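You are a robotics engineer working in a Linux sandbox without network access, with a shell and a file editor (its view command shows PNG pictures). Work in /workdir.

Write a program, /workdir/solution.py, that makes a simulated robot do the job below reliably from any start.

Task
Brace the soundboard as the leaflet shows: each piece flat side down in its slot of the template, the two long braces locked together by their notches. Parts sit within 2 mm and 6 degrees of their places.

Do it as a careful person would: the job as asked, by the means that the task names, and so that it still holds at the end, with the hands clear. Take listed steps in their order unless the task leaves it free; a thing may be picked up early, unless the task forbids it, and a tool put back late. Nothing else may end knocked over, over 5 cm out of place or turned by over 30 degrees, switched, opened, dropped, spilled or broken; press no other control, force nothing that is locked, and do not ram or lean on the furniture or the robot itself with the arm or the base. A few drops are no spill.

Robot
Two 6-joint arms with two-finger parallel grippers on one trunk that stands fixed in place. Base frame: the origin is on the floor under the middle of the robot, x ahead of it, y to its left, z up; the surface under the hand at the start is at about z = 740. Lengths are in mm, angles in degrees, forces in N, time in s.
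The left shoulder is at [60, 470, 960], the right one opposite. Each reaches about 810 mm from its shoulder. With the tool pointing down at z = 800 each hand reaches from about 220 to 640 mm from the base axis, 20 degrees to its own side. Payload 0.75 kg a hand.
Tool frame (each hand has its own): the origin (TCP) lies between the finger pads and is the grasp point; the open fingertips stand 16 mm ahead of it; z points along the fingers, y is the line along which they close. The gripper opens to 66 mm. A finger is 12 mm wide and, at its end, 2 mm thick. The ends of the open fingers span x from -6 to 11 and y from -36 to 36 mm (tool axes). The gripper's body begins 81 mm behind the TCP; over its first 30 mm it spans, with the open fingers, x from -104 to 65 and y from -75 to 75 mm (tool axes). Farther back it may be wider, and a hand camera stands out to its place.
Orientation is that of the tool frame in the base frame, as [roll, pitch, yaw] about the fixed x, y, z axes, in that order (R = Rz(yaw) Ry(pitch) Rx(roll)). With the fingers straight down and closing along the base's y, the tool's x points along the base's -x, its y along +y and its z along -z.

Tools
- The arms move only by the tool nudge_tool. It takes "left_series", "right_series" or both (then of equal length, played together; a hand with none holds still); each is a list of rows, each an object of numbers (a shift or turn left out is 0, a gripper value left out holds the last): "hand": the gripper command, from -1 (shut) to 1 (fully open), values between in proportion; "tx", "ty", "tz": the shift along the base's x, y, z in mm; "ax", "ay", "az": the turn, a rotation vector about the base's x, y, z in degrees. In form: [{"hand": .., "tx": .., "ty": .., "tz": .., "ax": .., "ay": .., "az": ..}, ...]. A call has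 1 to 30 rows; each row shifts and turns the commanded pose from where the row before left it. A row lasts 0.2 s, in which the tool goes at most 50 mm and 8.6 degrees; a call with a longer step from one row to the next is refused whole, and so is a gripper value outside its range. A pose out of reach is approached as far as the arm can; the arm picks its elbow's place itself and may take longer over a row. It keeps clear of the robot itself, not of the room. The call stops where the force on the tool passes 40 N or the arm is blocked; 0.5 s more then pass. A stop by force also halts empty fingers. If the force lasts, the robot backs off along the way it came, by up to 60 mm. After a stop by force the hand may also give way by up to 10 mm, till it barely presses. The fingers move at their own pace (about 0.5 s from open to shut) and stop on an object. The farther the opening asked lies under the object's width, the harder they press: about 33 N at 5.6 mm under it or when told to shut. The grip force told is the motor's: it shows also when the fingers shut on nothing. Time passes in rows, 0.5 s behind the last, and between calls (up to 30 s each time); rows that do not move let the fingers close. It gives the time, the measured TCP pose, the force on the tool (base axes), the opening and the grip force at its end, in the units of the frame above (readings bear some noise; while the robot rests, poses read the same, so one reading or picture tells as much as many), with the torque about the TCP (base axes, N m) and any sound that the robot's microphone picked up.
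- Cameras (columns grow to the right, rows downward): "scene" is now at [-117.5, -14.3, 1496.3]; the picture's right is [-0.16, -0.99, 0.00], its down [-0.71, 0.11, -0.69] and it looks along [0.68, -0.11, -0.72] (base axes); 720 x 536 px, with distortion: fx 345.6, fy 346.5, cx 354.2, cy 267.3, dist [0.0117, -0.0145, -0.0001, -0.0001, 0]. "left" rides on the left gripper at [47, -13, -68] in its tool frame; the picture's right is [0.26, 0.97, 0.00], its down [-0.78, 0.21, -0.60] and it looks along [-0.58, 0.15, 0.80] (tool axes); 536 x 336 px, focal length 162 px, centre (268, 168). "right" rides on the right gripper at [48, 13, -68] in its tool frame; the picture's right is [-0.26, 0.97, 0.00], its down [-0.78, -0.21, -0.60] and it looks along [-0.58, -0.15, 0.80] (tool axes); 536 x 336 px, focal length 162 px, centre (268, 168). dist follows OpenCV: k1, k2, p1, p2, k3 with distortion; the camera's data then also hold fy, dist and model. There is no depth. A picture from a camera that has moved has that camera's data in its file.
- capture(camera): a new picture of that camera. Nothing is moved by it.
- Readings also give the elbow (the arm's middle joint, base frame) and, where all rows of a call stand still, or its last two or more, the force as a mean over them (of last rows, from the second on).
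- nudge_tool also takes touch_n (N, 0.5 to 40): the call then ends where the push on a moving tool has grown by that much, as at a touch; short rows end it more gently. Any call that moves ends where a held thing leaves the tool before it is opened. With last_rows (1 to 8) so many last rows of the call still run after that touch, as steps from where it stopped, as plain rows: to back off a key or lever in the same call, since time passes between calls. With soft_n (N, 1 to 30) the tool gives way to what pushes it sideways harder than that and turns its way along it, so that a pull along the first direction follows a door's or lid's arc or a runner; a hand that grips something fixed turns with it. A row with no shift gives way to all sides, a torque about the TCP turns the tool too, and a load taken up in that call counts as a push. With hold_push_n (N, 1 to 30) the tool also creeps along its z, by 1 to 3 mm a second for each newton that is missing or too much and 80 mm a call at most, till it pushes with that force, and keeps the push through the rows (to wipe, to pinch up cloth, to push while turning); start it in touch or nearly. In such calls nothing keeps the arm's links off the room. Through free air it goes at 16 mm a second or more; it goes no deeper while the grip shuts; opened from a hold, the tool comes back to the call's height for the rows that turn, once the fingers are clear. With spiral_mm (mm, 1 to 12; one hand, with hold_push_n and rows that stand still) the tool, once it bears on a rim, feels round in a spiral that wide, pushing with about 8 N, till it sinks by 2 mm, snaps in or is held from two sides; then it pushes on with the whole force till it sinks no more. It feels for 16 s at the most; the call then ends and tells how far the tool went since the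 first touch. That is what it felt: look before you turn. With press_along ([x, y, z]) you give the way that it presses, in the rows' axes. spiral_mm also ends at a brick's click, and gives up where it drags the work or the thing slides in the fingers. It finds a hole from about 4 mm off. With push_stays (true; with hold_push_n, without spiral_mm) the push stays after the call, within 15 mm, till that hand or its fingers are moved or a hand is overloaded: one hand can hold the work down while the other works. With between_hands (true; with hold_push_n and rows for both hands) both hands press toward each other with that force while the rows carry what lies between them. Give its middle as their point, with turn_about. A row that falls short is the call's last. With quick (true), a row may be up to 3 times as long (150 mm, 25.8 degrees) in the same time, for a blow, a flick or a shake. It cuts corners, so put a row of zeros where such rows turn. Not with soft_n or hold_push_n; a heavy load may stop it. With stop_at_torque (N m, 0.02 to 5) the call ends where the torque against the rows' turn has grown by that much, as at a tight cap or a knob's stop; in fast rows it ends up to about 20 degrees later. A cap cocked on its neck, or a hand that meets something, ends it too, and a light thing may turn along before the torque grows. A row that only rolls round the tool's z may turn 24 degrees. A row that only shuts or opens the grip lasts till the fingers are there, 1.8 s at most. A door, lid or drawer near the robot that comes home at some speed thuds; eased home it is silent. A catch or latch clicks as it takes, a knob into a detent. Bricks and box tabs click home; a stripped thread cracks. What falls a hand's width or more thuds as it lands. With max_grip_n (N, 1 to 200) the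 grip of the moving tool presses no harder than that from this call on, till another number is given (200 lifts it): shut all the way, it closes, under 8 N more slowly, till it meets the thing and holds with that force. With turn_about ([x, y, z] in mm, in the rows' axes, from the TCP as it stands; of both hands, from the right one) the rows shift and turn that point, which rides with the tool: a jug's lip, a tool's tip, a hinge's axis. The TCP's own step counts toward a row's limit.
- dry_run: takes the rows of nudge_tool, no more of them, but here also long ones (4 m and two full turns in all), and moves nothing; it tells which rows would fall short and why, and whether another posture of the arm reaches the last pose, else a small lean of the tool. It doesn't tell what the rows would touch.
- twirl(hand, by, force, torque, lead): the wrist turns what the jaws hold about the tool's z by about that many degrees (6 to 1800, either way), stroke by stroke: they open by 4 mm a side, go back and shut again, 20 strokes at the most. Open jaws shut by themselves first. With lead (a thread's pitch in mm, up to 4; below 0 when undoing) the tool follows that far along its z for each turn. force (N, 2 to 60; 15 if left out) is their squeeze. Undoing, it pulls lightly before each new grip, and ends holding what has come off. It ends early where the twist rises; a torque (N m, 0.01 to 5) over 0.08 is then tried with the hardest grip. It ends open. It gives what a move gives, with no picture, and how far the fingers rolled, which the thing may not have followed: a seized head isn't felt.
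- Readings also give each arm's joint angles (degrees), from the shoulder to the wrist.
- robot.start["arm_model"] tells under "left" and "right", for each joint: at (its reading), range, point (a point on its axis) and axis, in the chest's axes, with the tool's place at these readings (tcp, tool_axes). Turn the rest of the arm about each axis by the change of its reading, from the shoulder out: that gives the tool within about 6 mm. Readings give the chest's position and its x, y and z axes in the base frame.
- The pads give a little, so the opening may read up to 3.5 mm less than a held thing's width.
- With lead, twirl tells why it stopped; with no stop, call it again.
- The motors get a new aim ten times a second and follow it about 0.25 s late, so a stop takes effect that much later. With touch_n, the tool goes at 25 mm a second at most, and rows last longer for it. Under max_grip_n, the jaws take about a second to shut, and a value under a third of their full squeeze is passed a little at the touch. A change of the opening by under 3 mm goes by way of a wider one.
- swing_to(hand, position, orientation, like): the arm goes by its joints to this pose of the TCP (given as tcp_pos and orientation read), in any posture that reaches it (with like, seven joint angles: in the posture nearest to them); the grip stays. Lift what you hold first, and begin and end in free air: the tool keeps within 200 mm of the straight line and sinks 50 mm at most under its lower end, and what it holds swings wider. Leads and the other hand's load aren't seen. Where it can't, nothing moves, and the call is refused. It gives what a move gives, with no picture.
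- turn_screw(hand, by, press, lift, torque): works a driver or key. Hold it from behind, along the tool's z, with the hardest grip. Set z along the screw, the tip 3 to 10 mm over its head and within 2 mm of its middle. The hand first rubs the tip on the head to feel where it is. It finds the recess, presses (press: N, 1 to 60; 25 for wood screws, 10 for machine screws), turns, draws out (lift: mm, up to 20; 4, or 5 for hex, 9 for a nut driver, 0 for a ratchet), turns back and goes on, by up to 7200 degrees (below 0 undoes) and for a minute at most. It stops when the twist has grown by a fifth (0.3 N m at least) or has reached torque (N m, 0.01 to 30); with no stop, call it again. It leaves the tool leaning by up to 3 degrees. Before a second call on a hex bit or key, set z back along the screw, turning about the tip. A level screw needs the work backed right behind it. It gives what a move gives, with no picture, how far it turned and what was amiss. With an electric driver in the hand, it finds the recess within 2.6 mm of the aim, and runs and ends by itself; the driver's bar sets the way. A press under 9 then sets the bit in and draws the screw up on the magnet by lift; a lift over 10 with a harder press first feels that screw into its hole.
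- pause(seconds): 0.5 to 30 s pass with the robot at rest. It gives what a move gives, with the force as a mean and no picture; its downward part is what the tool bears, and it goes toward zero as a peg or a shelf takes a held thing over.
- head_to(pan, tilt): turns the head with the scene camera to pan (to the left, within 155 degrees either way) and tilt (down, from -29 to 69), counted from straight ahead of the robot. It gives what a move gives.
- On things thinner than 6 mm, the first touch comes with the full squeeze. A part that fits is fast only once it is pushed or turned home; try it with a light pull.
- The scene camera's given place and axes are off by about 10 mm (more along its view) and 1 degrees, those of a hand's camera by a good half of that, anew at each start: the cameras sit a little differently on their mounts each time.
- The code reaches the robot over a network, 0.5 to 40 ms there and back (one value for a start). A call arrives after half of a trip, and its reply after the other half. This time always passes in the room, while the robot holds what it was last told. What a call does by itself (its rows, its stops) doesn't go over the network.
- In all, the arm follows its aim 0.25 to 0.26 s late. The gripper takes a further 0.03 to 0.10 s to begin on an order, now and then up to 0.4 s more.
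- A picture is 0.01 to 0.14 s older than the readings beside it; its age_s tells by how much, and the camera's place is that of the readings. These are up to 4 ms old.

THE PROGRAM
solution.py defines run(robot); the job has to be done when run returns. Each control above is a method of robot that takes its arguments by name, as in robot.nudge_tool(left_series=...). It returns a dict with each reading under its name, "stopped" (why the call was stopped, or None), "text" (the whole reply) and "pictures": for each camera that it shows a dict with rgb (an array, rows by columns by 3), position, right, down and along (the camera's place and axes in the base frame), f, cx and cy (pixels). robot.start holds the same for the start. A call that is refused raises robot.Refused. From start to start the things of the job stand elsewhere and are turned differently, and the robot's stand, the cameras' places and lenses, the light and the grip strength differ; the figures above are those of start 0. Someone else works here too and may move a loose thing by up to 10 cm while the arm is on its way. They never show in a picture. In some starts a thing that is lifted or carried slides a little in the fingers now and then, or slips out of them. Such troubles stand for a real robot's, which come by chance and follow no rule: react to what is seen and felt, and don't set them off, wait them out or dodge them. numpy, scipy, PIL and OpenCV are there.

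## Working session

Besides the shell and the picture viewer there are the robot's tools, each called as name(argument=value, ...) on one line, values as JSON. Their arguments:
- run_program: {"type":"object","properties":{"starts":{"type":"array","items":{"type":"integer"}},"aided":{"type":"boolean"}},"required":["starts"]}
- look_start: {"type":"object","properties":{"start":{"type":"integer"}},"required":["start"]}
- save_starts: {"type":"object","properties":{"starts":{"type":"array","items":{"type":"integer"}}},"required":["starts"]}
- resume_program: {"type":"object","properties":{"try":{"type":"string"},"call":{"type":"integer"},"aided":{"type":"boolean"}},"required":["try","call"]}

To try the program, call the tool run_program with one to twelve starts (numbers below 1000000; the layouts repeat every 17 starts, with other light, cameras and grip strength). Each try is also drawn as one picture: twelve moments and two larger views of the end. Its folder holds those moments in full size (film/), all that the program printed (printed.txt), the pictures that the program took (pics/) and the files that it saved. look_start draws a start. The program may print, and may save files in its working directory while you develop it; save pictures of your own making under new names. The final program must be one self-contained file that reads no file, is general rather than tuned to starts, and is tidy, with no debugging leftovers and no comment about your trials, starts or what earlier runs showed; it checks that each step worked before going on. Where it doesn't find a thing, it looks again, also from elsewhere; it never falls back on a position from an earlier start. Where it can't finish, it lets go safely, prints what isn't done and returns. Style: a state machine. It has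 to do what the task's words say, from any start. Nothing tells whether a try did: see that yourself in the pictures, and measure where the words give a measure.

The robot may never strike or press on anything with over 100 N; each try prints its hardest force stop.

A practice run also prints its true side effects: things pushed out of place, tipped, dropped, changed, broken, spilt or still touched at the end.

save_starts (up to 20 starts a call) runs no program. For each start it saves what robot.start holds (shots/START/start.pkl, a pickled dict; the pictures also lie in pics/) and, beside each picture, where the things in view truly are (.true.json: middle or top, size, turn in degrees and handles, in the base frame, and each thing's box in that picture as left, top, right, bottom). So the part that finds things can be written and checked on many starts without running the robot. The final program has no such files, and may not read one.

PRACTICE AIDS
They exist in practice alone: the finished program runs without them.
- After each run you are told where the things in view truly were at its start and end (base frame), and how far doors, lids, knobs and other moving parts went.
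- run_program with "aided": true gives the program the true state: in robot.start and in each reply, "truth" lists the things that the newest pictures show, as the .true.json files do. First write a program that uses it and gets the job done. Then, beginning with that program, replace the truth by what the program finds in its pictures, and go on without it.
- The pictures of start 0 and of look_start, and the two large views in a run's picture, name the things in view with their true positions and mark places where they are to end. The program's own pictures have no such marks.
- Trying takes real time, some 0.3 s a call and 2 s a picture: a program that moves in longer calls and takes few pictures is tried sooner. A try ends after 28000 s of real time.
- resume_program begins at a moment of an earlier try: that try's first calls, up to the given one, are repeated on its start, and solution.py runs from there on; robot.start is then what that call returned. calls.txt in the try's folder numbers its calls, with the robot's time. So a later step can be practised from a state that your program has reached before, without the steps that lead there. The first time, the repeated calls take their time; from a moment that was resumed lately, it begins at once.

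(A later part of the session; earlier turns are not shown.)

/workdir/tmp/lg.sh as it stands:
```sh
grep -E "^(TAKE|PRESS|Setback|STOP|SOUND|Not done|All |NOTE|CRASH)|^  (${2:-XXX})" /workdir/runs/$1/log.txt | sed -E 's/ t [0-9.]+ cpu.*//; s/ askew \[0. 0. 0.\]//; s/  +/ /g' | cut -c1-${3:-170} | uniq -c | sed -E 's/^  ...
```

run_program(starts=[119,120,121,122,123,125,127,128,129,131,133,134])

```text
start 119: the program ran to its end; ended at 1278 s after 648 calls; force stops 0; side effects: sb cross a is still touched; picture: runs/020_start119/film.png
truly, at the start (base frame, mm): notched long brace middle [539.0, 185.0, 748.0], turned -7.0 degrees; lapped long brace middle [576.0, 250.0, 748.0], turned 177.0 degrees; thick cross bar middle [444.0, -362.0, 748.0], turned -4.0 degrees; long tone bar middle [509.0, 359.0, 746.0], turned -13.0 degrees; short tone bar middle [390.0, 303.0, 746.0], turned 2.0 degrees; finger brace middle [667.0, -399.0, 745.0], turned 130.0 degrees; finger brace middle [588.0, -372.0, 745.0], turned -75.0 degrees; finger brace middle [525.0, -488.0, 745.0], turned -170.0 degrees; finger brace middle [630.0, -508.0, 745.0], turned 44.0 degrees; bridge plate middle [452.0, -444.0, 748.0], turned -99.0 degrees; flat neck brace middle [381.0, -496.0, 757.0], turned -16.0 degrees; ribbed rest middle [390.0, -466.0, 747.0], turned -106.0 degrees
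truly, at the end (base frame, mm): notched long brace middle [483.0, -96.0, 764.0], turned -45.0 degrees; lapped long brace middle [519.0, -97.0, 764.0], turned -135.0 degrees; thick cross bar middle [444.0, -362.0, 748.0], turned -4.0 degrees; long tone bar middle [488.0, 19.0, 761.0], turned -16.0 degrees; short tone bar middle [518.0, 62.0, 761.0], turned -16.0 degrees; finger brace middle [441.0, -105.0, 760.0], turned -135.0 degrees; finger brace middle [525.0, -488.0, 745.0], turned -170.0 degrees; finger brace middle [630.0, -508.0, 745.0], turned 44.0 degrees; bridge plate middle [500.0, -40.0, 757.0], turned 180.0 degrees; flat neck brace middle [381.0, -496.0, 757.0], turned -16.0 degrees; leaflet middle [829.0, -190.0, 873.0], turned -97.0 degrees; ribbed rest middle [390.0, -466.0, 747.0], turned -106.0 degrees
Not done: near lower finger brace, far upper finger brace, near upper finger brace, flat neck brace, thick cross bar
cpu 101 wall 1659

start 120: the program ran to its end; ended at 1266 s after 586 calls; force stops 0; side effects: none; picture: runs/020_start120/film.png
truly, at the start (base frame, mm): notched long brace middle [426.0, 123.0, 748.0], turned 3.0 degrees; lapped long brace middle [513.0, 164.0, 748.0], turned 3.0 degrees; thick cross bar middle [390.0, -621.0, 748.0], turned 141.0 degrees; long tone bar middle [534.0, 330.0, 746.0], turned 49.0 degrees; short tone bar middle [345.0, 337.0, 746.0], turned -63.0 degrees; finger brace middle [529.0, -512.0, 745.0], turned -72.0 degrees; finger brace middle [592.0, -438.0, 745.0], turned 4.0 degrees; finger brace middle [749.0, -422.0, 745.0], turned -34.0 degrees; finger brace middle [611.0, -544.0, 745.0], turned 158.0 degrees; bridge plate middle [322.0, -411.0, 756.0], turned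 -23.0 degrees; flat neck brace middle [329.0, -482.0, 757.0], turned 2.0 degrees; ribbed rest middle [328.0, -451.0, 747.0], turned -88.0 degrees
truly, at the end (base frame, mm): notched long brace middle [432.0, -147.0, 763.0], turned -45.0 degrees; lapped long brace middle [469.0, -147.0, 763.0], turned -135.0 degrees; thick cross bar middle [449.0, -293.0, 763.0], turned 180.0 degrees; long tone bar middle [438.0, -31.0, 761.0], turned -16.0 degrees; short tone bar middle [468.0, 12.0, 761.0], turned -16.0 degrees; finger brace middle [391.0, -154.0, 760.0], turned 45.0 degrees; finger brace middle [503.0, -257.0, 760.0], turned 90.0 degrees; finger brace middle [397.0, -257.0, 760.0], turned 90.0 degrees; finger brace middle [509.0, -155.0, 760.0], turned 135.0 degrees; bridge plate middle [450.0, -90.0, 757.0], turned 0.0 degrees; flat neck brace middle [450.0, -322.0, 758.0], turned 0.0 degrees; ribbed rest middle [328.0, -451.0, 747.0], turned -88.0 degrees; silver pickup middle [328.0, 668.0, 751.0], turned -90.0 degrees; wide pickup ring middle [440.0, 668.0, 743.0], turned -90.0 degrees; slim white pickup middle [328.0, 740.0, 751.0], turned -90.0 degrees; slim pickup ring middle [440.0, 740.0, 743.0], turned -90.0 degrees
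All pieces are in their slots.
cpu 146 wall 1602

start 121: the program ran to its end; ended at 3800 s after 1286 calls; force stops 0; side effects: none; picture: runs/020_start121/film.png
truly, at the start (base frame, mm): notched long brace middle [490.0, 172.0, 748.0], turned 2.0 degrees; lapped long brace middle [486.0, 222.0, 748.0], turned 5.0 degrees; thick cross bar middle [420.0, -615.0, 748.0], turned 164.0 degrees; long tone bar middle [495.0, 273.0, 746.0], turned 2.0 degrees; short tone bar middle [418.0, 397.0, 746.0], turned 91.0 degrees; finger brace middle [509.0, -368.0, 745.0], turned -10.0 degrees; finger brace middle [519.0, -423.0, 745.0], turned -106.0 degrees; finger brace middle [772.0, -408.0, 745.0], turned -67.0 degrees; bridge plate middle [438.0, -409.0, 748.0], turned -81.0 degrees; flat neck brace middle [412.0, -504.0, 757.0], turned 24.0 degrees; ribbed rest middle [399.0, -476.0, 747.0], turned -66.0 degrees
truly, at the end (base frame, mm): notched long brace middle [482.0, -97.0, 763.0], turned -45.0 degrees; lapped long brace middle [519.0, -97.0, 763.0], turned -135.0 degrees; thick cross bar middle [420.0, -615.0, 748.0], turned 164.0 degrees; long tone bar middle [488.0, 19.0, 761.0], turned -16.0 degrees; short tone bar middle [518.0, 62.0, 761.0], turned -16.0 degrees; finger brace middle [509.0, -368.0, 745.0], turned -10.0 degrees; finger brace middle [519.0, -423.0, 745.0], turned -106.0 degrees; finger brace middle [772.0, -408.0, 745.0], turned -67.0 degrees; finger brace middle [552.0, -108.0, 761.0], turned -43.0 degrees; bridge plate middle [500.0, -40.0, 757.0], turned 180.0 degrees; flat neck brace middle [411.0, -504.0, 757.0], turned 24.0 degrees; ribbed rest middle [399.0, -476.0, 747.0], turned -66.0 degrees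; silver pickup middle [378.0, 718.0, 751.0], turned -90.0 degrees
Not done: far lower finger brace, near lower finger brace, far upper finger brace, near upper finger brace, flat neck brace, thick cross bar
cpu 376 wall 3488

start 122: the program ran to its end; ended at 4566 s after 1485 calls; force stops 2, the hardest at 40 N; side effects: none; picture: runs/020_start122/film.png
truly, at the start (base frame, mm): notched long brace middle [508.0, 188.0, 748.0], turned 4.0 degrees; lapped long brace middle [500.0, 228.0, 748.0], turned 178.0 degrees; thick cross bar middle [467.0, -369.0, 748.0], turned 9.0 degrees; long tone bar middle [536.0, 292.0, 746.0], turned 2.0 degrees; short tone bar middle [392.0, 405.0, 746.0], turned 147.0 degrees; finger brace middle [709.0, -324.0, 745.0], turned 76.0 degrees; finger brace middle [651.0, -389.0, 745.0], turned 147.0 degrees; finger brace middle [653.0, -480.0, 745.0], turned -135.0 degrees; finger brace middle [604.0, -556.0, 745.0], turned 166.0 degrees; bridge plate middle [560.0, -474.0, 742.0], turned 179.0 degrees; flat neck brace middle [396.0, -493.0, 757.0], turned 11.0 degrees; ribbed rest middle [391.0, -463.0, 747.0], turned -79.0 degrees
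truly, at the end (base frame, mm): notched long brace middle [482.0, -97.0, 763.0], turned -45.0 degrees; lapped long brace middle [519.0, -96.0, 763.0], turned -135.0 degrees; thick cross bar middle [467.0, -369.0, 748.0], turned 9.0 degrees; long tone bar middle [488.0, 19.0, 761.0], turned -16.0 degrees; short tone bar middle [518.0, 61.0, 761.0], turned 164.0 degrees; finger brace middle [709.0, -324.0, 745.0], turned 76.0 degrees; finger brace middle [551.0, -108.0, 761.0], turned 135.0 degrees; finger brace middle [653.0, -480.0, 745.0], turned -135.0 degrees; finger brace middle [604.0, -556.0, 745.0], turned 166.0 degrees; bridge plate middle [500.0, -40.0, 757.0], turned 180.0 degrees; flat neck brace middle [396.0, -493.0, 757.0], turned 11.0 degrees; ribbed rest middle [391.0, -463.0, 747.0], turned -79.0 degrees; silver pickup middle [378.0, 718.0, 751.0], turned -90.0 degrees
Not done: far lower finger brace, near lower finger brace, far upper finger brace, near upper finger brace, flat neck brace, thick cross bar
cpu 447 wall 4086

start 123: the program ran to its end; ended at 3634 s after 1179 calls; force stops 0; side effects: none; picture: runs/020_start123/film.png
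truly, at the start (base frame, mm): notched long brace middle [504.0, 181.0, 748.0], turned -5.0 degrees; lapped long brace middle [514.0, 234.0, 748.0], turned 1.0 degrees; thick cross bar middle [449.0, -372.0, 748.0], turned 6.0 degrees; long tone bar middle [628.0, 369.0, 746.0], turned 136.0 degrees; short tone bar middle [391.0, 385.0, 746.0], turned -146.0 degrees; finger brace middle [692.0, -364.0, 745.0], turned -109.0 degrees; finger brace middle [610.0, -357.0, 745.0], turned 12.0 degrees; finger brace middle [575.0, -411.0, 745.0], turned 140.0 degrees; finger brace middle [657.0, -503.0, 745.0], turned 92.0 degrees; bridge plate middle [568.0, -465.0, 742.0], turned -23.0 degrees; flat neck brace middle [388.0, -491.0, 757.0], turned -7.0 degrees; ribbed rest middle [391.0, -460.0, 747.0], turned -97.0 degrees
truly, at the end (base frame, mm): notched long brace middle [482.0, -97.0, 763.0], turned -45.0 degrees; lapped long brace middle [519.0, -97.0, 763.0], turned -135.0 degrees; thick cross bar middle [449.0, -372.0, 748.0], turned 6.0 degrees; long tone bar middle [488.0, 18.0, 761.0], turned 164.0 degrees; short tone bar middle [518.0, 62.0, 761.0], turned 164.0 degrees; finger brace middle [692.0, -364.0, 745.0], turned -109.0 degrees; finger brace middle [610.0, -357.0, 745.0], turned 12.0 degrees; finger brace middle [558.0, -105.0, 761.0], turned 135.0 degrees; finger brace middle [657.0, -503.0, 745.0], turned 92.0 degrees; bridge plate middle [500.0, -40.0, 757.0], turned 0.0 degrees; flat neck brace middle [388.0, -491.0, 757.0], turned -7.0 degrees; ribbed rest middle [391.0, -460.0, 747.0], turned -97.0 degrees; silver pickup middle [378.0, 718.0, 751.0], turned -90.0 degrees
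Not done: far lower finger brace, near lower finger brace, far upper finger brace, near upper finger brace, flat neck brace, thick cross bar
cpu 353 wall 3318

start 125: the program ran to its end; ended at 4054 s after 1368 calls; force stops 0; side effects: none; picture: runs/020_start125/film.png
truly, at the start (base frame, mm): notched long brace middle [523.0, 285.0, 748.0], turned 1.0 degrees; lapped long brace middle [524.0, 330.0, 748.0], turned 0.0 degrees; thick cross bar middle [382.0, -467.0, 748.0], turned 87.0 degrees; long tone bar middle [520.0, 372.0, 746.0], turned 1.0 degrees; short tone bar middle [542.0, 450.0, 746.0], turned -51.0 degrees; finger brace middle [689.0, -294.0, 745.0], turned 125.0 degrees; finger brace middle [569.0, -278.0, 745.0], turned -14.0 degrees; finger brace middle [624.0, -366.0, 745.0], turned 164.0 degrees; finger brace middle [628.0, -489.0, 745.0], turned 74.0 degrees; bridge plate middle [537.0, -356.0, 752.0], turned 36.0 degrees; flat neck brace middle [492.0, -434.0, 757.0], turned 9.0 degrees; ribbed rest middle [487.0, -404.0, 747.0], turned -81.0 degrees
truly, at the end (base frame, mm): notched long brace middle [532.0, 3.0, 763.0], turned -45.0 degrees; lapped long brace middle [569.0, 4.0, 763.0], turned -135.0 degrees; thick cross bar middle [382.0, -467.0, 748.0], turned 87.0 degrees; long tone bar middle [538.0, 119.0, 761.0], turned -16.0 degrees; short tone bar middle [568.0, 162.0, 761.0], turned -16.0 degrees; finger brace middle [689.0, -294.0, 745.0], turned 125.0 degrees; finger brace middle [609.0, -5.0, 760.0], turned 135.0 degrees; finger brace middle [492.0, -4.0, 760.0], turned -135.0 degrees; finger brace middle [596.0, -109.0, 761.0], turned 90.0 degrees; bridge plate middle [550.0, 60.0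, 757.0], turned 180.0 degrees; flat neck brace middle [492.0, -434.0, 757.0], turned 9.0 degrees; ribbed rest middle [487.0, -404.0, 747.0], turned -81.0 degrees
Not done: far upper finger brace, near upper finger brace, flat neck brace, thick cross bar
cpu 374 wall 3645

start 127: the program ran to its end; ended at 1657 s after 762 calls; force stops 0; side effects: none; picture: runs/020_start127/film.png
truly, at the start (base frame, mm): notched long brace middle [619.0, 263.0, 748.0], turned 173.0 degrees; lapped long brace middle [588.0, 314.0, 748.0], turned -2.0 degrees; thick cross bar middle [511.0, -251.0, 748.0], turned 2.0 degrees; long tone bar middle [470.0, 473.0, 746.0], turned -1.0 degrees; short tone bar middle [672.0, 418.0, 746.0], turned -142.0 degrees; finger brace middle [687.0, -253.0, 745.0], turned 26.0 degrees; finger brace middle [611.0, -297.0, 745.0], turned 2.0 degrees; finger brace middle [759.0, -315.0, 745.0], turned 32.0 degrees; finger brace middle [566.0, -482.0, 745.0], turned 136.0 degrees; bridge plate middle [608.0, -382.0, 742.0], turned 105.0 degrees; flat neck brace middle [457.0, -377.0, 757.0], turned 4.0 degrees; ribbed rest middle [455.0, -346.0, 747.0], turned -86.0 degrees
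truly, at the end (base frame, mm): notched long brace middle [532.0, 3.0, 763.0], turned -45.0 degrees; lapped long brace middle [568.0, 3.0, 763.0], turned -135.0 degrees; thick cross bar middle [551.0, -143.0, 763.0], turned 0.0 degrees; long tone bar middle [538.0, 118.0, 761.0], turned -16.0 degrees; short tone bar middle [568.0, 162.0, 761.0], turned 164.0 degrees; finger brace middle [603.0, -109.0, 760.0], turned 90.0 degrees; finger brace middle [492.0, -4.0, 760.0], turned 45.0 degrees; finger brace middle [497.0, -107.0, 760.0], turned 90.0 degrees; finger brace middle [609.0, -3.0, 760.0], turned -45.0 degrees; bridge plate middle [550.0, 60.0, 757.0], turned 0.0 degrees; flat neck brace middle [550.0, -173.0, 758.0], turned 0.0 degrees; ribbed rest middle [455.0, -346.0, 747.0], turned -86.0 degrees
All pieces are in their slots.
cpu 144 wall 1958

start 128: the program ran to its end; ended at 3658 s after 1214 calls; force stops 0; side effects: none; picture: runs/020_start128/film.png
truly, at the start (base frame, mm): notched long brace middle [493.0, 232.0, 748.0], turned -3.0 degrees; lapped long brace middle [486.0, 271.0, 748.0], turned 0.0 degrees; thick cross bar middle [399.0, -320.0, 748.0], turned -9.0 degrees; long tone bar middle [420.0, 317.0, 746.0], turned 167.0 degrees; short tone bar middle [625.0, 397.0, 746.0], turned 39.0 degrees; finger brace middle [629.0, -320.0, 745.0], turned -132.0 degrees; finger brace middle [576.0, -367.0, 745.0], turned 41.0 degrees; finger brace middle [514.0, -444.0, 745.0], turned -11.0 degrees; finger brace middle [653.0, -403.0, 745.0], turned -37.0 degrees; bridge plate middle [449.0, -366.0, 754.0], turned -128.0 degrees; flat neck brace middle [381.0, -436.0, 757.0], turned -9.0 degrees; ribbed rest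 middle [386.0, -405.0, 747.0], turned -99.0 degrees
truly, at the end (base frame, mm): notched long brace middle [482.0, -48.0, 763.0], turned -45.0 degrees; lapped long brace middle [518.0, -47.0, 763.0], turned -135.0 degrees; thick cross bar middle [399.0, -320.0, 748.0], turned -9.0 degrees; long tone bar middle [488.0, 69.0, 761.0], turned 164.0 degrees; short tone bar middle [518.0, 111.0, 761.0], turned -16.0 degrees; finger brace middle [629.0, -320.0, 745.0], turned -132.0 degrees; finger brace middle [576.0, -367.0, 745.0], turned 41.0 degrees; finger brace middle [514.0, -444.0, 745.0], turned -11.0 degrees; finger brace middle [553.0, -60.0, 761.0], turned -45.0 degrees; bridge plate middle [500.0, 10.0, 757.0], turned -180.0 degrees; flat neck brace middle [381.0, -436.0, 757.0], turned -9.0 degrees; ribbed rest middle [386.0, -405.0, 747.0], turned -99.0 degrees; silver pickup middle [378.0, 768.0, 751.0], turned -90.0 degrees
Not done: far lower finger brace, near lower finger brace, far upper finger brace, near upper finger brace, flat neck brace, thick cross bar
cpu 374 wall 3378

start 129: the program ran to its end; ended at 2604 s after 1135 calls; force stops 0; side effects: none; picture: runs/020_start129/film.png
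truly, at the start (base frame, mm): notched long brace middle [490.0, 174.0, 748.0], turned 2.0 degrees; lapped long brace middle [527.0, 231.0, 748.0], turned 3.0 degrees; thick cross bar middle [563.0, -606.0, 748.0], turned -4.0 degrees; long tone bar middle [466.0, 269.0, 746.0], turned 0.0 degrees; short tone bar middle [522.0, 345.0, 746.0], turned -155.0 degrees; finger brace middle [654.0, -378.0, 745.0], turned -149.0 degrees; finger brace middle [546.0, -447.0, 745.0], turned -35.0 degrees; finger brace middle [542.0, -386.0, 745.0], turned -47.0 degrees; finger brace middle [616.0, -538.0, 745.0], turned 49.0 degrees; bridge plate middle [409.0, -372.0, 753.0], turned -34.0 degrees; flat neck brace middle [401.0, -460.0, 757.0], turned -30.0 degrees; ribbed rest middle [417.0, -433.0, 747.0], turned -120.0 degrees
truly, at the end (base frame, mm): notched long brace middle [482.0, -97.0, 763.0], turned -45.0 degrees; lapped long brace middle [519.0, -97.0, 763.0], turned -135.0 degrees; thick cross bar middle [563.0, -606.0, 748.0], turned -4.0 degrees; long tone bar middle [488.0, 19.0, 761.0], turned -16.0 degrees; short tone bar middle [518.0, 61.0, 761.0], turned 164.0 degrees; finger brace middle [654.0, -378.0, 745.0], turned -149.0 degrees; finger brace middle [408.0, -75.0, 763.0], turned 135.0 degrees; finger brace middle [567.0, -109.0, 761.0], turned -39.0 degrees; finger brace middle [616.0, -538.0, 745.0], turned 49.0 degrees; bridge plate middle [500.0, -40.0, 757.0], turned 0.0 degrees; flat neck brace middle [404.0, -459.0, 757.0], turned -30.0 degrees; ribbed rest middle [420.0, -432.0, 747.0], turned -120.0 degrees; silver pickup middle [378.0, 718.0, 751.0], turned -90.0 degrees
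Not done: far lower finger brace, near lower finger brace, far upper finger brace, near upper finger brace, flat neck brace, thick cross bar
cpu 270 wall 2850

start 131: the program ran to its end; ended at 1734 s after 806 calls; force stops 2, the hardest at 40 N; side effects: none; picture: runs/020_start131/film.png
truly, at the start (base frame, mm): notched long brace middle [504.0, 269.0, 748.0], turned -1.0 degrees; lapped long brace middle [507.0, 320.0, 748.0], turned -3.0 degrees; thick cross bar middle [380.0, -392.0, 748.0], turned -90.0 degrees; long tone bar middle [650.0, 541.0, 746.0], turned 8.0 degrees; short tone bar middle [533.0, 444.0, 746.0], turned 53.0 degrees; finger brace middle [722.0, -285.0, 745.0], turned 121.0 degrees; finger brace middle [664.0, -326.0, 745.0], turned 78.0 degrees; finger brace middle [742.0, -443.0, 745.0], turned -156.0 degrees; finger brace middle [541.0, -459.0, 745.0], turned 30.0 degrees; bridge plate middle [543.0, -315.0, 752.0], turned 41.0 degrees; flat neck brace middle [494.0, -378.0, 757.0], turned 2.0 degrees; ribbed rest middle [493.0, -347.0, 747.0], turned -88.0 degrees
truly, at the end (base frame, mm): notched long brace middle [532.0, 2.0, 763.0], turned -45.0 degrees; lapped long brace middle [569.0, 3.0, 763.0], turned -135.0 degrees; thick cross bar middle [551.0, -144.0, 763.0], turned 0.0 degrees; long tone bar middle [538.0, 119.0, 761.0], turned -16.0 degrees; short tone bar middle [568.0, 161.0, 761.0], turned -16.0 degrees; finger brace middle [497.0, -107.0, 760.0], turned -90.0 degrees; finger brace middle [491.0, -4.0, 760.0], turned 45.0 degrees; finger brace middle [603.0, -108.0, 760.0], turned -90.0 degrees; finger brace middle [609.0, -4.0, 760.0], turned -45.0 degrees; bridge plate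 middle [550.0, 60.0, 757.0], turned 0.0 degrees; flat neck brace middle [550.0, -172.0, 758.0], turned 0.0 degrees; ribbed rest middle [492.0, -347.0, 747.0], turned -88.0 degrees
All pieces are in their slots.
cpu 146 wall 2030

start 133: the program ran to its end; ended at 1314 s after 604 calls; force stops 0; side effects: none; picture: runs/020_start133/film.png
truly, at the start (base frame, mm): notched long brace middle [549.0, 243.0, 748.0], turned 4.0 degrees; lapped long brace middle [549.0, 280.0, 748.0], turned -1.0 degrees; thick cross bar middle [469.0, -321.0, 748.0], turned 1.0 degrees; long tone bar middle [538.0, 336.0, 746.0], turned 2.0 degrees; short tone bar middle [548.0, 454.0, 746.0], turned 38.0 degrees; finger brace middle [699.0, -312.0, 745.0], turned 45.0 degrees; finger brace middle [617.0, -340.0, 745.0], turned -8.0 degrees; finger brace middle [677.0, -377.0, 745.0], turned -163.0 degrees; finger brace middle [584.0, -380.0, 745.0], turned 31.0 degrees; bridge plate middle [518.0, -369.0, 753.0], turned 93.0 degrees; flat neck brace middle [471.0, -438.0, 757.0], turned 1.0 degrees; ribbed rest middle [471.0, -407.0, 747.0], turned -89.0 degrees
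truly, at the end (base frame, mm): notched long brace middle [532.0, -47.0, 763.0], turned -45.0 degrees; lapped long brace middle [569.0, -47.0, 763.0], turned -135.0 degrees; thick cross bar middle [551.0, -193.0, 763.0], turned 0.0 degrees; long tone bar middle [538.0, 68.0, 761.0], turned -16.0 degrees; short tone bar middle [568.0, 112.0, 761.0], turned -16.0 degrees; finger brace middle [497.0, -157.0, 760.0], turned 90.0 degrees; finger brace middle [610.0, -54.0, 760.0], turned -45.0 degrees; finger brace middle [603.0, -158.0, 760.0], turned -90.0 degrees; finger brace middle [492.0, -53.0, 760.0], turned 45.0 degrees; bridge plate middle [550.0, 10.0, 757.0], turned 0.0 degrees; flat neck brace middle [550.0, -222.0, 758.0], turned 0.0 degrees; ribbed rest middle [470.0, -407.0, 747.0], turned -89.0 degrees
All pieces are in their slots.
cpu 125 wall 1675

start 134: the program ran to its end; ended at 1554 s after 742 calls; force stops 0; side effects: none; picture: runs/020_start134/film.png
truly, at the start (base frame, mm): notched long brace middle [603.0, 242.0, 748.0], turned -2.0 degrees; lapped long brace middle [506.0, 292.0, 748.0], turned 1.0 degrees; thick cross bar middle [465.0, -311.0, 748.0], turned 0.0 degrees; long tone bar middle [597.0, 320.0, 746.0], turned -2.0 degrees; short tone bar middle [545.0, 468.0, 746.0], turned 165.0 degrees; finger brace middle [685.0, -379.0, 745.0], turned -107.0 degrees; finger brace middle [679.0, -331.0, 745.0], turned -2.0 degrees; finger brace middle [622.0, -425.0, 745.0], turned -73.0 degrees; finger brace middle [607.0, -502.0, 745.0], turned 13.0 degrees; bridge plate middle [563.0, -363.0, 742.0], turned 104.0 degrees; flat neck brace middle [482.0, -427.0, 757.0], turned 8.0 degrees; ribbed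 rest middle [478.0, -397.0, 747.0], turned -82.0 degrees
truly, at the end (base frame, mm): notched long brace middle [532.0, -47.0, 763.0], turned -45.0 degrees; lapped long brace middle [569.0, -47.0, 763.0], turned -135.0 degrees; thick cross bar middle [551.0, -193.0, 763.0], turned 0.0 degrees; long tone bar middle [538.0, 68.0, 761.0], turned -16.0 degrees; short tone bar middle [568.0, 112.0, 761.0], turned 164.0 degrees; finger brace middle [497.0, -157.0, 760.0], turned -90.0 degrees; finger brace middle [609.0, -53.0, 760.0], turned -45.0 degrees; finger brace middle [491.0, -53.0, 760.0], turned 45.0 degrees; finger brace middle [603.0, -158.0, 760.0], turned 90.0 degrees; bridge plate middle [550.0, 10.0, 757.0], turned -1.0 degrees; flat neck brace middle [549.0, -223.0, 758.0], turned 0.0 degrees; ribbed rest middle [478.0, -397.0, 747.0], turned -82.0 degrees
All pieces are in their slots.
cpu 145 wall 1890
```

```bash
cd /workdir; for s in 121 123 128; do echo == $s; bash tmp/lg.sh 020_start$s "slid|flat|seen|opened|CHECK|touch|drawn|landed" 150 | grep -A26 -m1 "TAKE finger" | head -27; done
```

```text
== 121
TAKE finger brace [ 628.8 -485.4 740. ] yaw 145 tilt 0 right along 0 heading 180 pitch 10 open 20 -> far lower finger brace lean -13.5 call 310
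 landed [ 2.61 -1.15 3.07 -13.81 -3.67 0.66] F [ 0.3 -1.5 8.4] open 5.8 call 326
 slid 6.0 [ 3.13 -0.04 3.36 -13.3 -3.69 0.81] F [2.8 3.2 6.1] open 5.8 call 331
 slid 7.5 [ -1.56 -0.98 2.83 -13.51 -3.85 0.61] F [-6.4 5.2 5.7] open 5.8 call 337
 flat [ -2.72 -0.79 1.15 -13.94 0.36 -0.23] F [6.1 3.5 9.5] open 5.8 call 338
 seen [ -0.72 -0.62 0.81 -13.88 -0.17 -0.06] F [6.1 3.5 9.5] open 5.8 call 340
 slid 6.0 [ -0.33 -0.53 0.91 -13.47 0.22 -0.17] F [0.1 0.7 3. ] open 5.8 call 345
 opened [ 0.05 0.95 0.44 -13.08 0.12 -0.24] F [5.3 5.1 6.3] open 11.4 call 346
 CHECK finger brace side 0.8 [1.12 1.73 2.92 3.53] blur 0.88 share 0.54 2 [ 0.58 -0.71 2.32 -5.07 -2.36 0.17]
 CHECK finger brace side 2.7 [-0.85 -0.81 3.66 3.69] blur 0.52 share 0.77 3 [ -0.39 -1.79 1.42 -40.09 -0.01 -0.12]
 CHECK finger brace side 2.8 [-0.47 -0.28 4.18 4.38] blur 0.34 share 0.84 4 [ -0.17 -1.84 1.95 -41.67 0.32 -0.11]
Setback: the finger brace isn't seated
TAKE finger brace [ 562.2 -118.4 757. ] yaw 134 tilt 42 right along 0 heading 0 pitch 10 open 20 askew [-10. 0. 2.] -> far lower finger brace lean 13.
 landed [-3.34 0.79 3.16 13.57 4. 0.75] F [-3.2 -2.2 9.7] open 5.7 call 379
 slid 4.5 [-3.44 -0.14 3.18 13.17 4.1 0.69] F [0.2 1.7 7.8] open 5.7 call 383
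 slid 6.0 [ 1.06 0.26 2.65 13.47 3.89 0.84] F [-5.2 5.1 7.4] open 5.7 call 388
 flat [ 1.85 0.44 0.85 13.88 -0.42 -0.08] F [1.7 0.2 8.8] open 5.7 call 389
 seen [ 0.93 0.53 0.61 13.95 -0.38 0.02] F [1.7 0.2 8.8] open 5.7 call 391
 slid 6.0 [ 0.54 0.61 0.63 13.97 0.27 -0.46] F [10.4 9.1 4.3] open 5.7 call 396
 opened [ 1.01 -3.16 -0.88 12.98 0.17 -0.79] F [1.4 3.5 5. ] open 12.1 call 397
 CHECK finger brace side 7.5 [2.87 2.88 3.32 3.33] blur 0.86 share 0.50 2 [-1.61 -6.83 3.1 3.68 0.04 1.75]
 CHECK finger brace side 7.6 [2.51 2.95 3.56 4. ] blur 0.55 share 0.37 3 [-2.32 -6.91 3.25 3.68 -1.31 1.7 ]
 CHECK finger brace side 7.2 [1.81 2.73 3.03 3.95] blur 0.74 share 0.22 4 [-2.19 -6.43 2.88 10.05 -1.03 1.82]
Setback: the finger brace isn't where it should be
TAKE finger brace [ 553.7 -122.9 758.3] yaw 136 tilt 1 right along 0 heading 180 pitch 10 open 20 askew [-10. 0. 2.] -> far lower finger brace lean -1
Setback: the fingers missed the finger brace
Setback: the finger brace isn't where it should be
== 123
TAKE finger brace [ 573. -415.2 740. ] yaw 140 tilt 0 right along 0 heading 180 pitch 10 open 20 -> far lower finger brace lean -13.5 call 295
 landed [ 2.89 -1.4 3.21 -13.5 -4.01 0.3 ] F [-5. -3.8 6.4] open 5.9 call 313
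 slid 6.0 [ 2.71 -0.31 3.17 -13.2 -3.84 0.78] F [9.6 8.7 8.7] open 5.8 call 318
 slid 6.0 [ -1.65 -0.29 3.02 -13.52 -3.48 0.97] F [-5.3 3.3 6. ] open 5.8 call 323
 flat [ -1.76 -0.76 1.06 -13.8 0.26 -0.19] F [10.5 7.8 9.4] open 5.8 call 324
 seen [ -0.05 -1.06 1.75 -13.83 -0.03 0. ] F [10.5 7.8 9.4] open 5.8 call 326
 slid 7.5 [ 0.14 -1.05 1.83 -13.63 -0.01 -0.13] F [-1.1 0.6 4. ] open 5.8 call 332
 opened [ -0.09 1.71 1.84 -12.84 -0.03 -0.39] F [-2.4 -1.8 7.4] open 12.2 call 333
 CHECK finger brace side 1.4 [1.93 2.55 2.57 3.18] blur 0.87 share 0.53 2 [ 0.15 -1.42 2.56 -5.2 -0.8 -0.01]
 CHECK finger brace side 1.5 [-0.95 -0.31 -0.2 0.44] blur 0.63 share 0.49 3 [ 0.43 -1.29 -0.25 -5.22 -1. 0.47]
 CHECK finger brace side 2.3 [-0.34 -0.31 1.3 1.34] blur 0.53 share 0.40 4 [ 0.46 -1.74 0.5 -13.59 -0.09 1.21]
Setback: the finger brace isn't where it should be
      6 Setback: the finger brace isn't to be found
Not done: far lower finger brace, near lower finger brace, far upper finger brace, near upper finger brace, flat neck brace, thick cross bar
== 128
TAKE finger brace [ 655.6 -412. 739.8] yaw 143 tilt 0 right along 0 heading 180 pitch 10 open 20 -> far lower finger brace lean -13.5 call 329
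 landed [ 3.11 -1.52 2.34 -13.85 -3.87 0.27] F [-0.7 -0.6 8.2] open 6.1 call 343
 slid 7.5 [ 3.54 -0.27 2.73 -13.55 -3.88 0.35] F [2.5 2.8 5.3] open 6.2 call 349
 slid 9.0 [ -1.1 -0.51 1.63 -13.61 -3.26 0.94] F [ 0.7 14.6 4.9] open 6.1 call 356
 flat [ -0.83 -1.36 1.07 -14.09 0.3 -0.1 ] F [12.8 10.9 8.5] open 6.1 call 357
 seen [ -0.38 -0.66 1.69 -14.48 0.17 0.12] F [12.8 10.9 8.5] open 6.1 call 359
 slid 6.0 [ -0.12 -0.74 1.78 -13.78 0.33 0.25] F [-1.5 -2.4 2. ] open 6.0 call 364
 opened [ -0.14 3.65 0.49 -12.69 0.31 0.13] F [-3.8 -3.7 5.5] open 12.0 call 365
 CHECK finger brace side 5.3 [2.99 3.81 4.03 4.84] blur 0.76 share 0.53 2 [-1.07 5.24 3.92 -8.52 1.07 0.05]
 CHECK finger brace side 0.9 [-0.27 0.65 1.02 1.95] blur 0.74 share 0.30 3 [ 0.91 0.12 0.84 -10.65 1.22 -0.08]
 CHECK finger brace side 0.9 [-0.68 -0.14 0.82 1.35] blur 0.58 share 0.30 4 [ 0.86 -0.17 0.34 -12.34 0.69 0.13]
Setback: the finger brace isn't where it should be
      6 Setback: the finger brace isn't to be found
Not done: far lower finger brace, near lower finger brace, far upper finger brace, near upper finger brace, flat neck brace, thick cross bar
```

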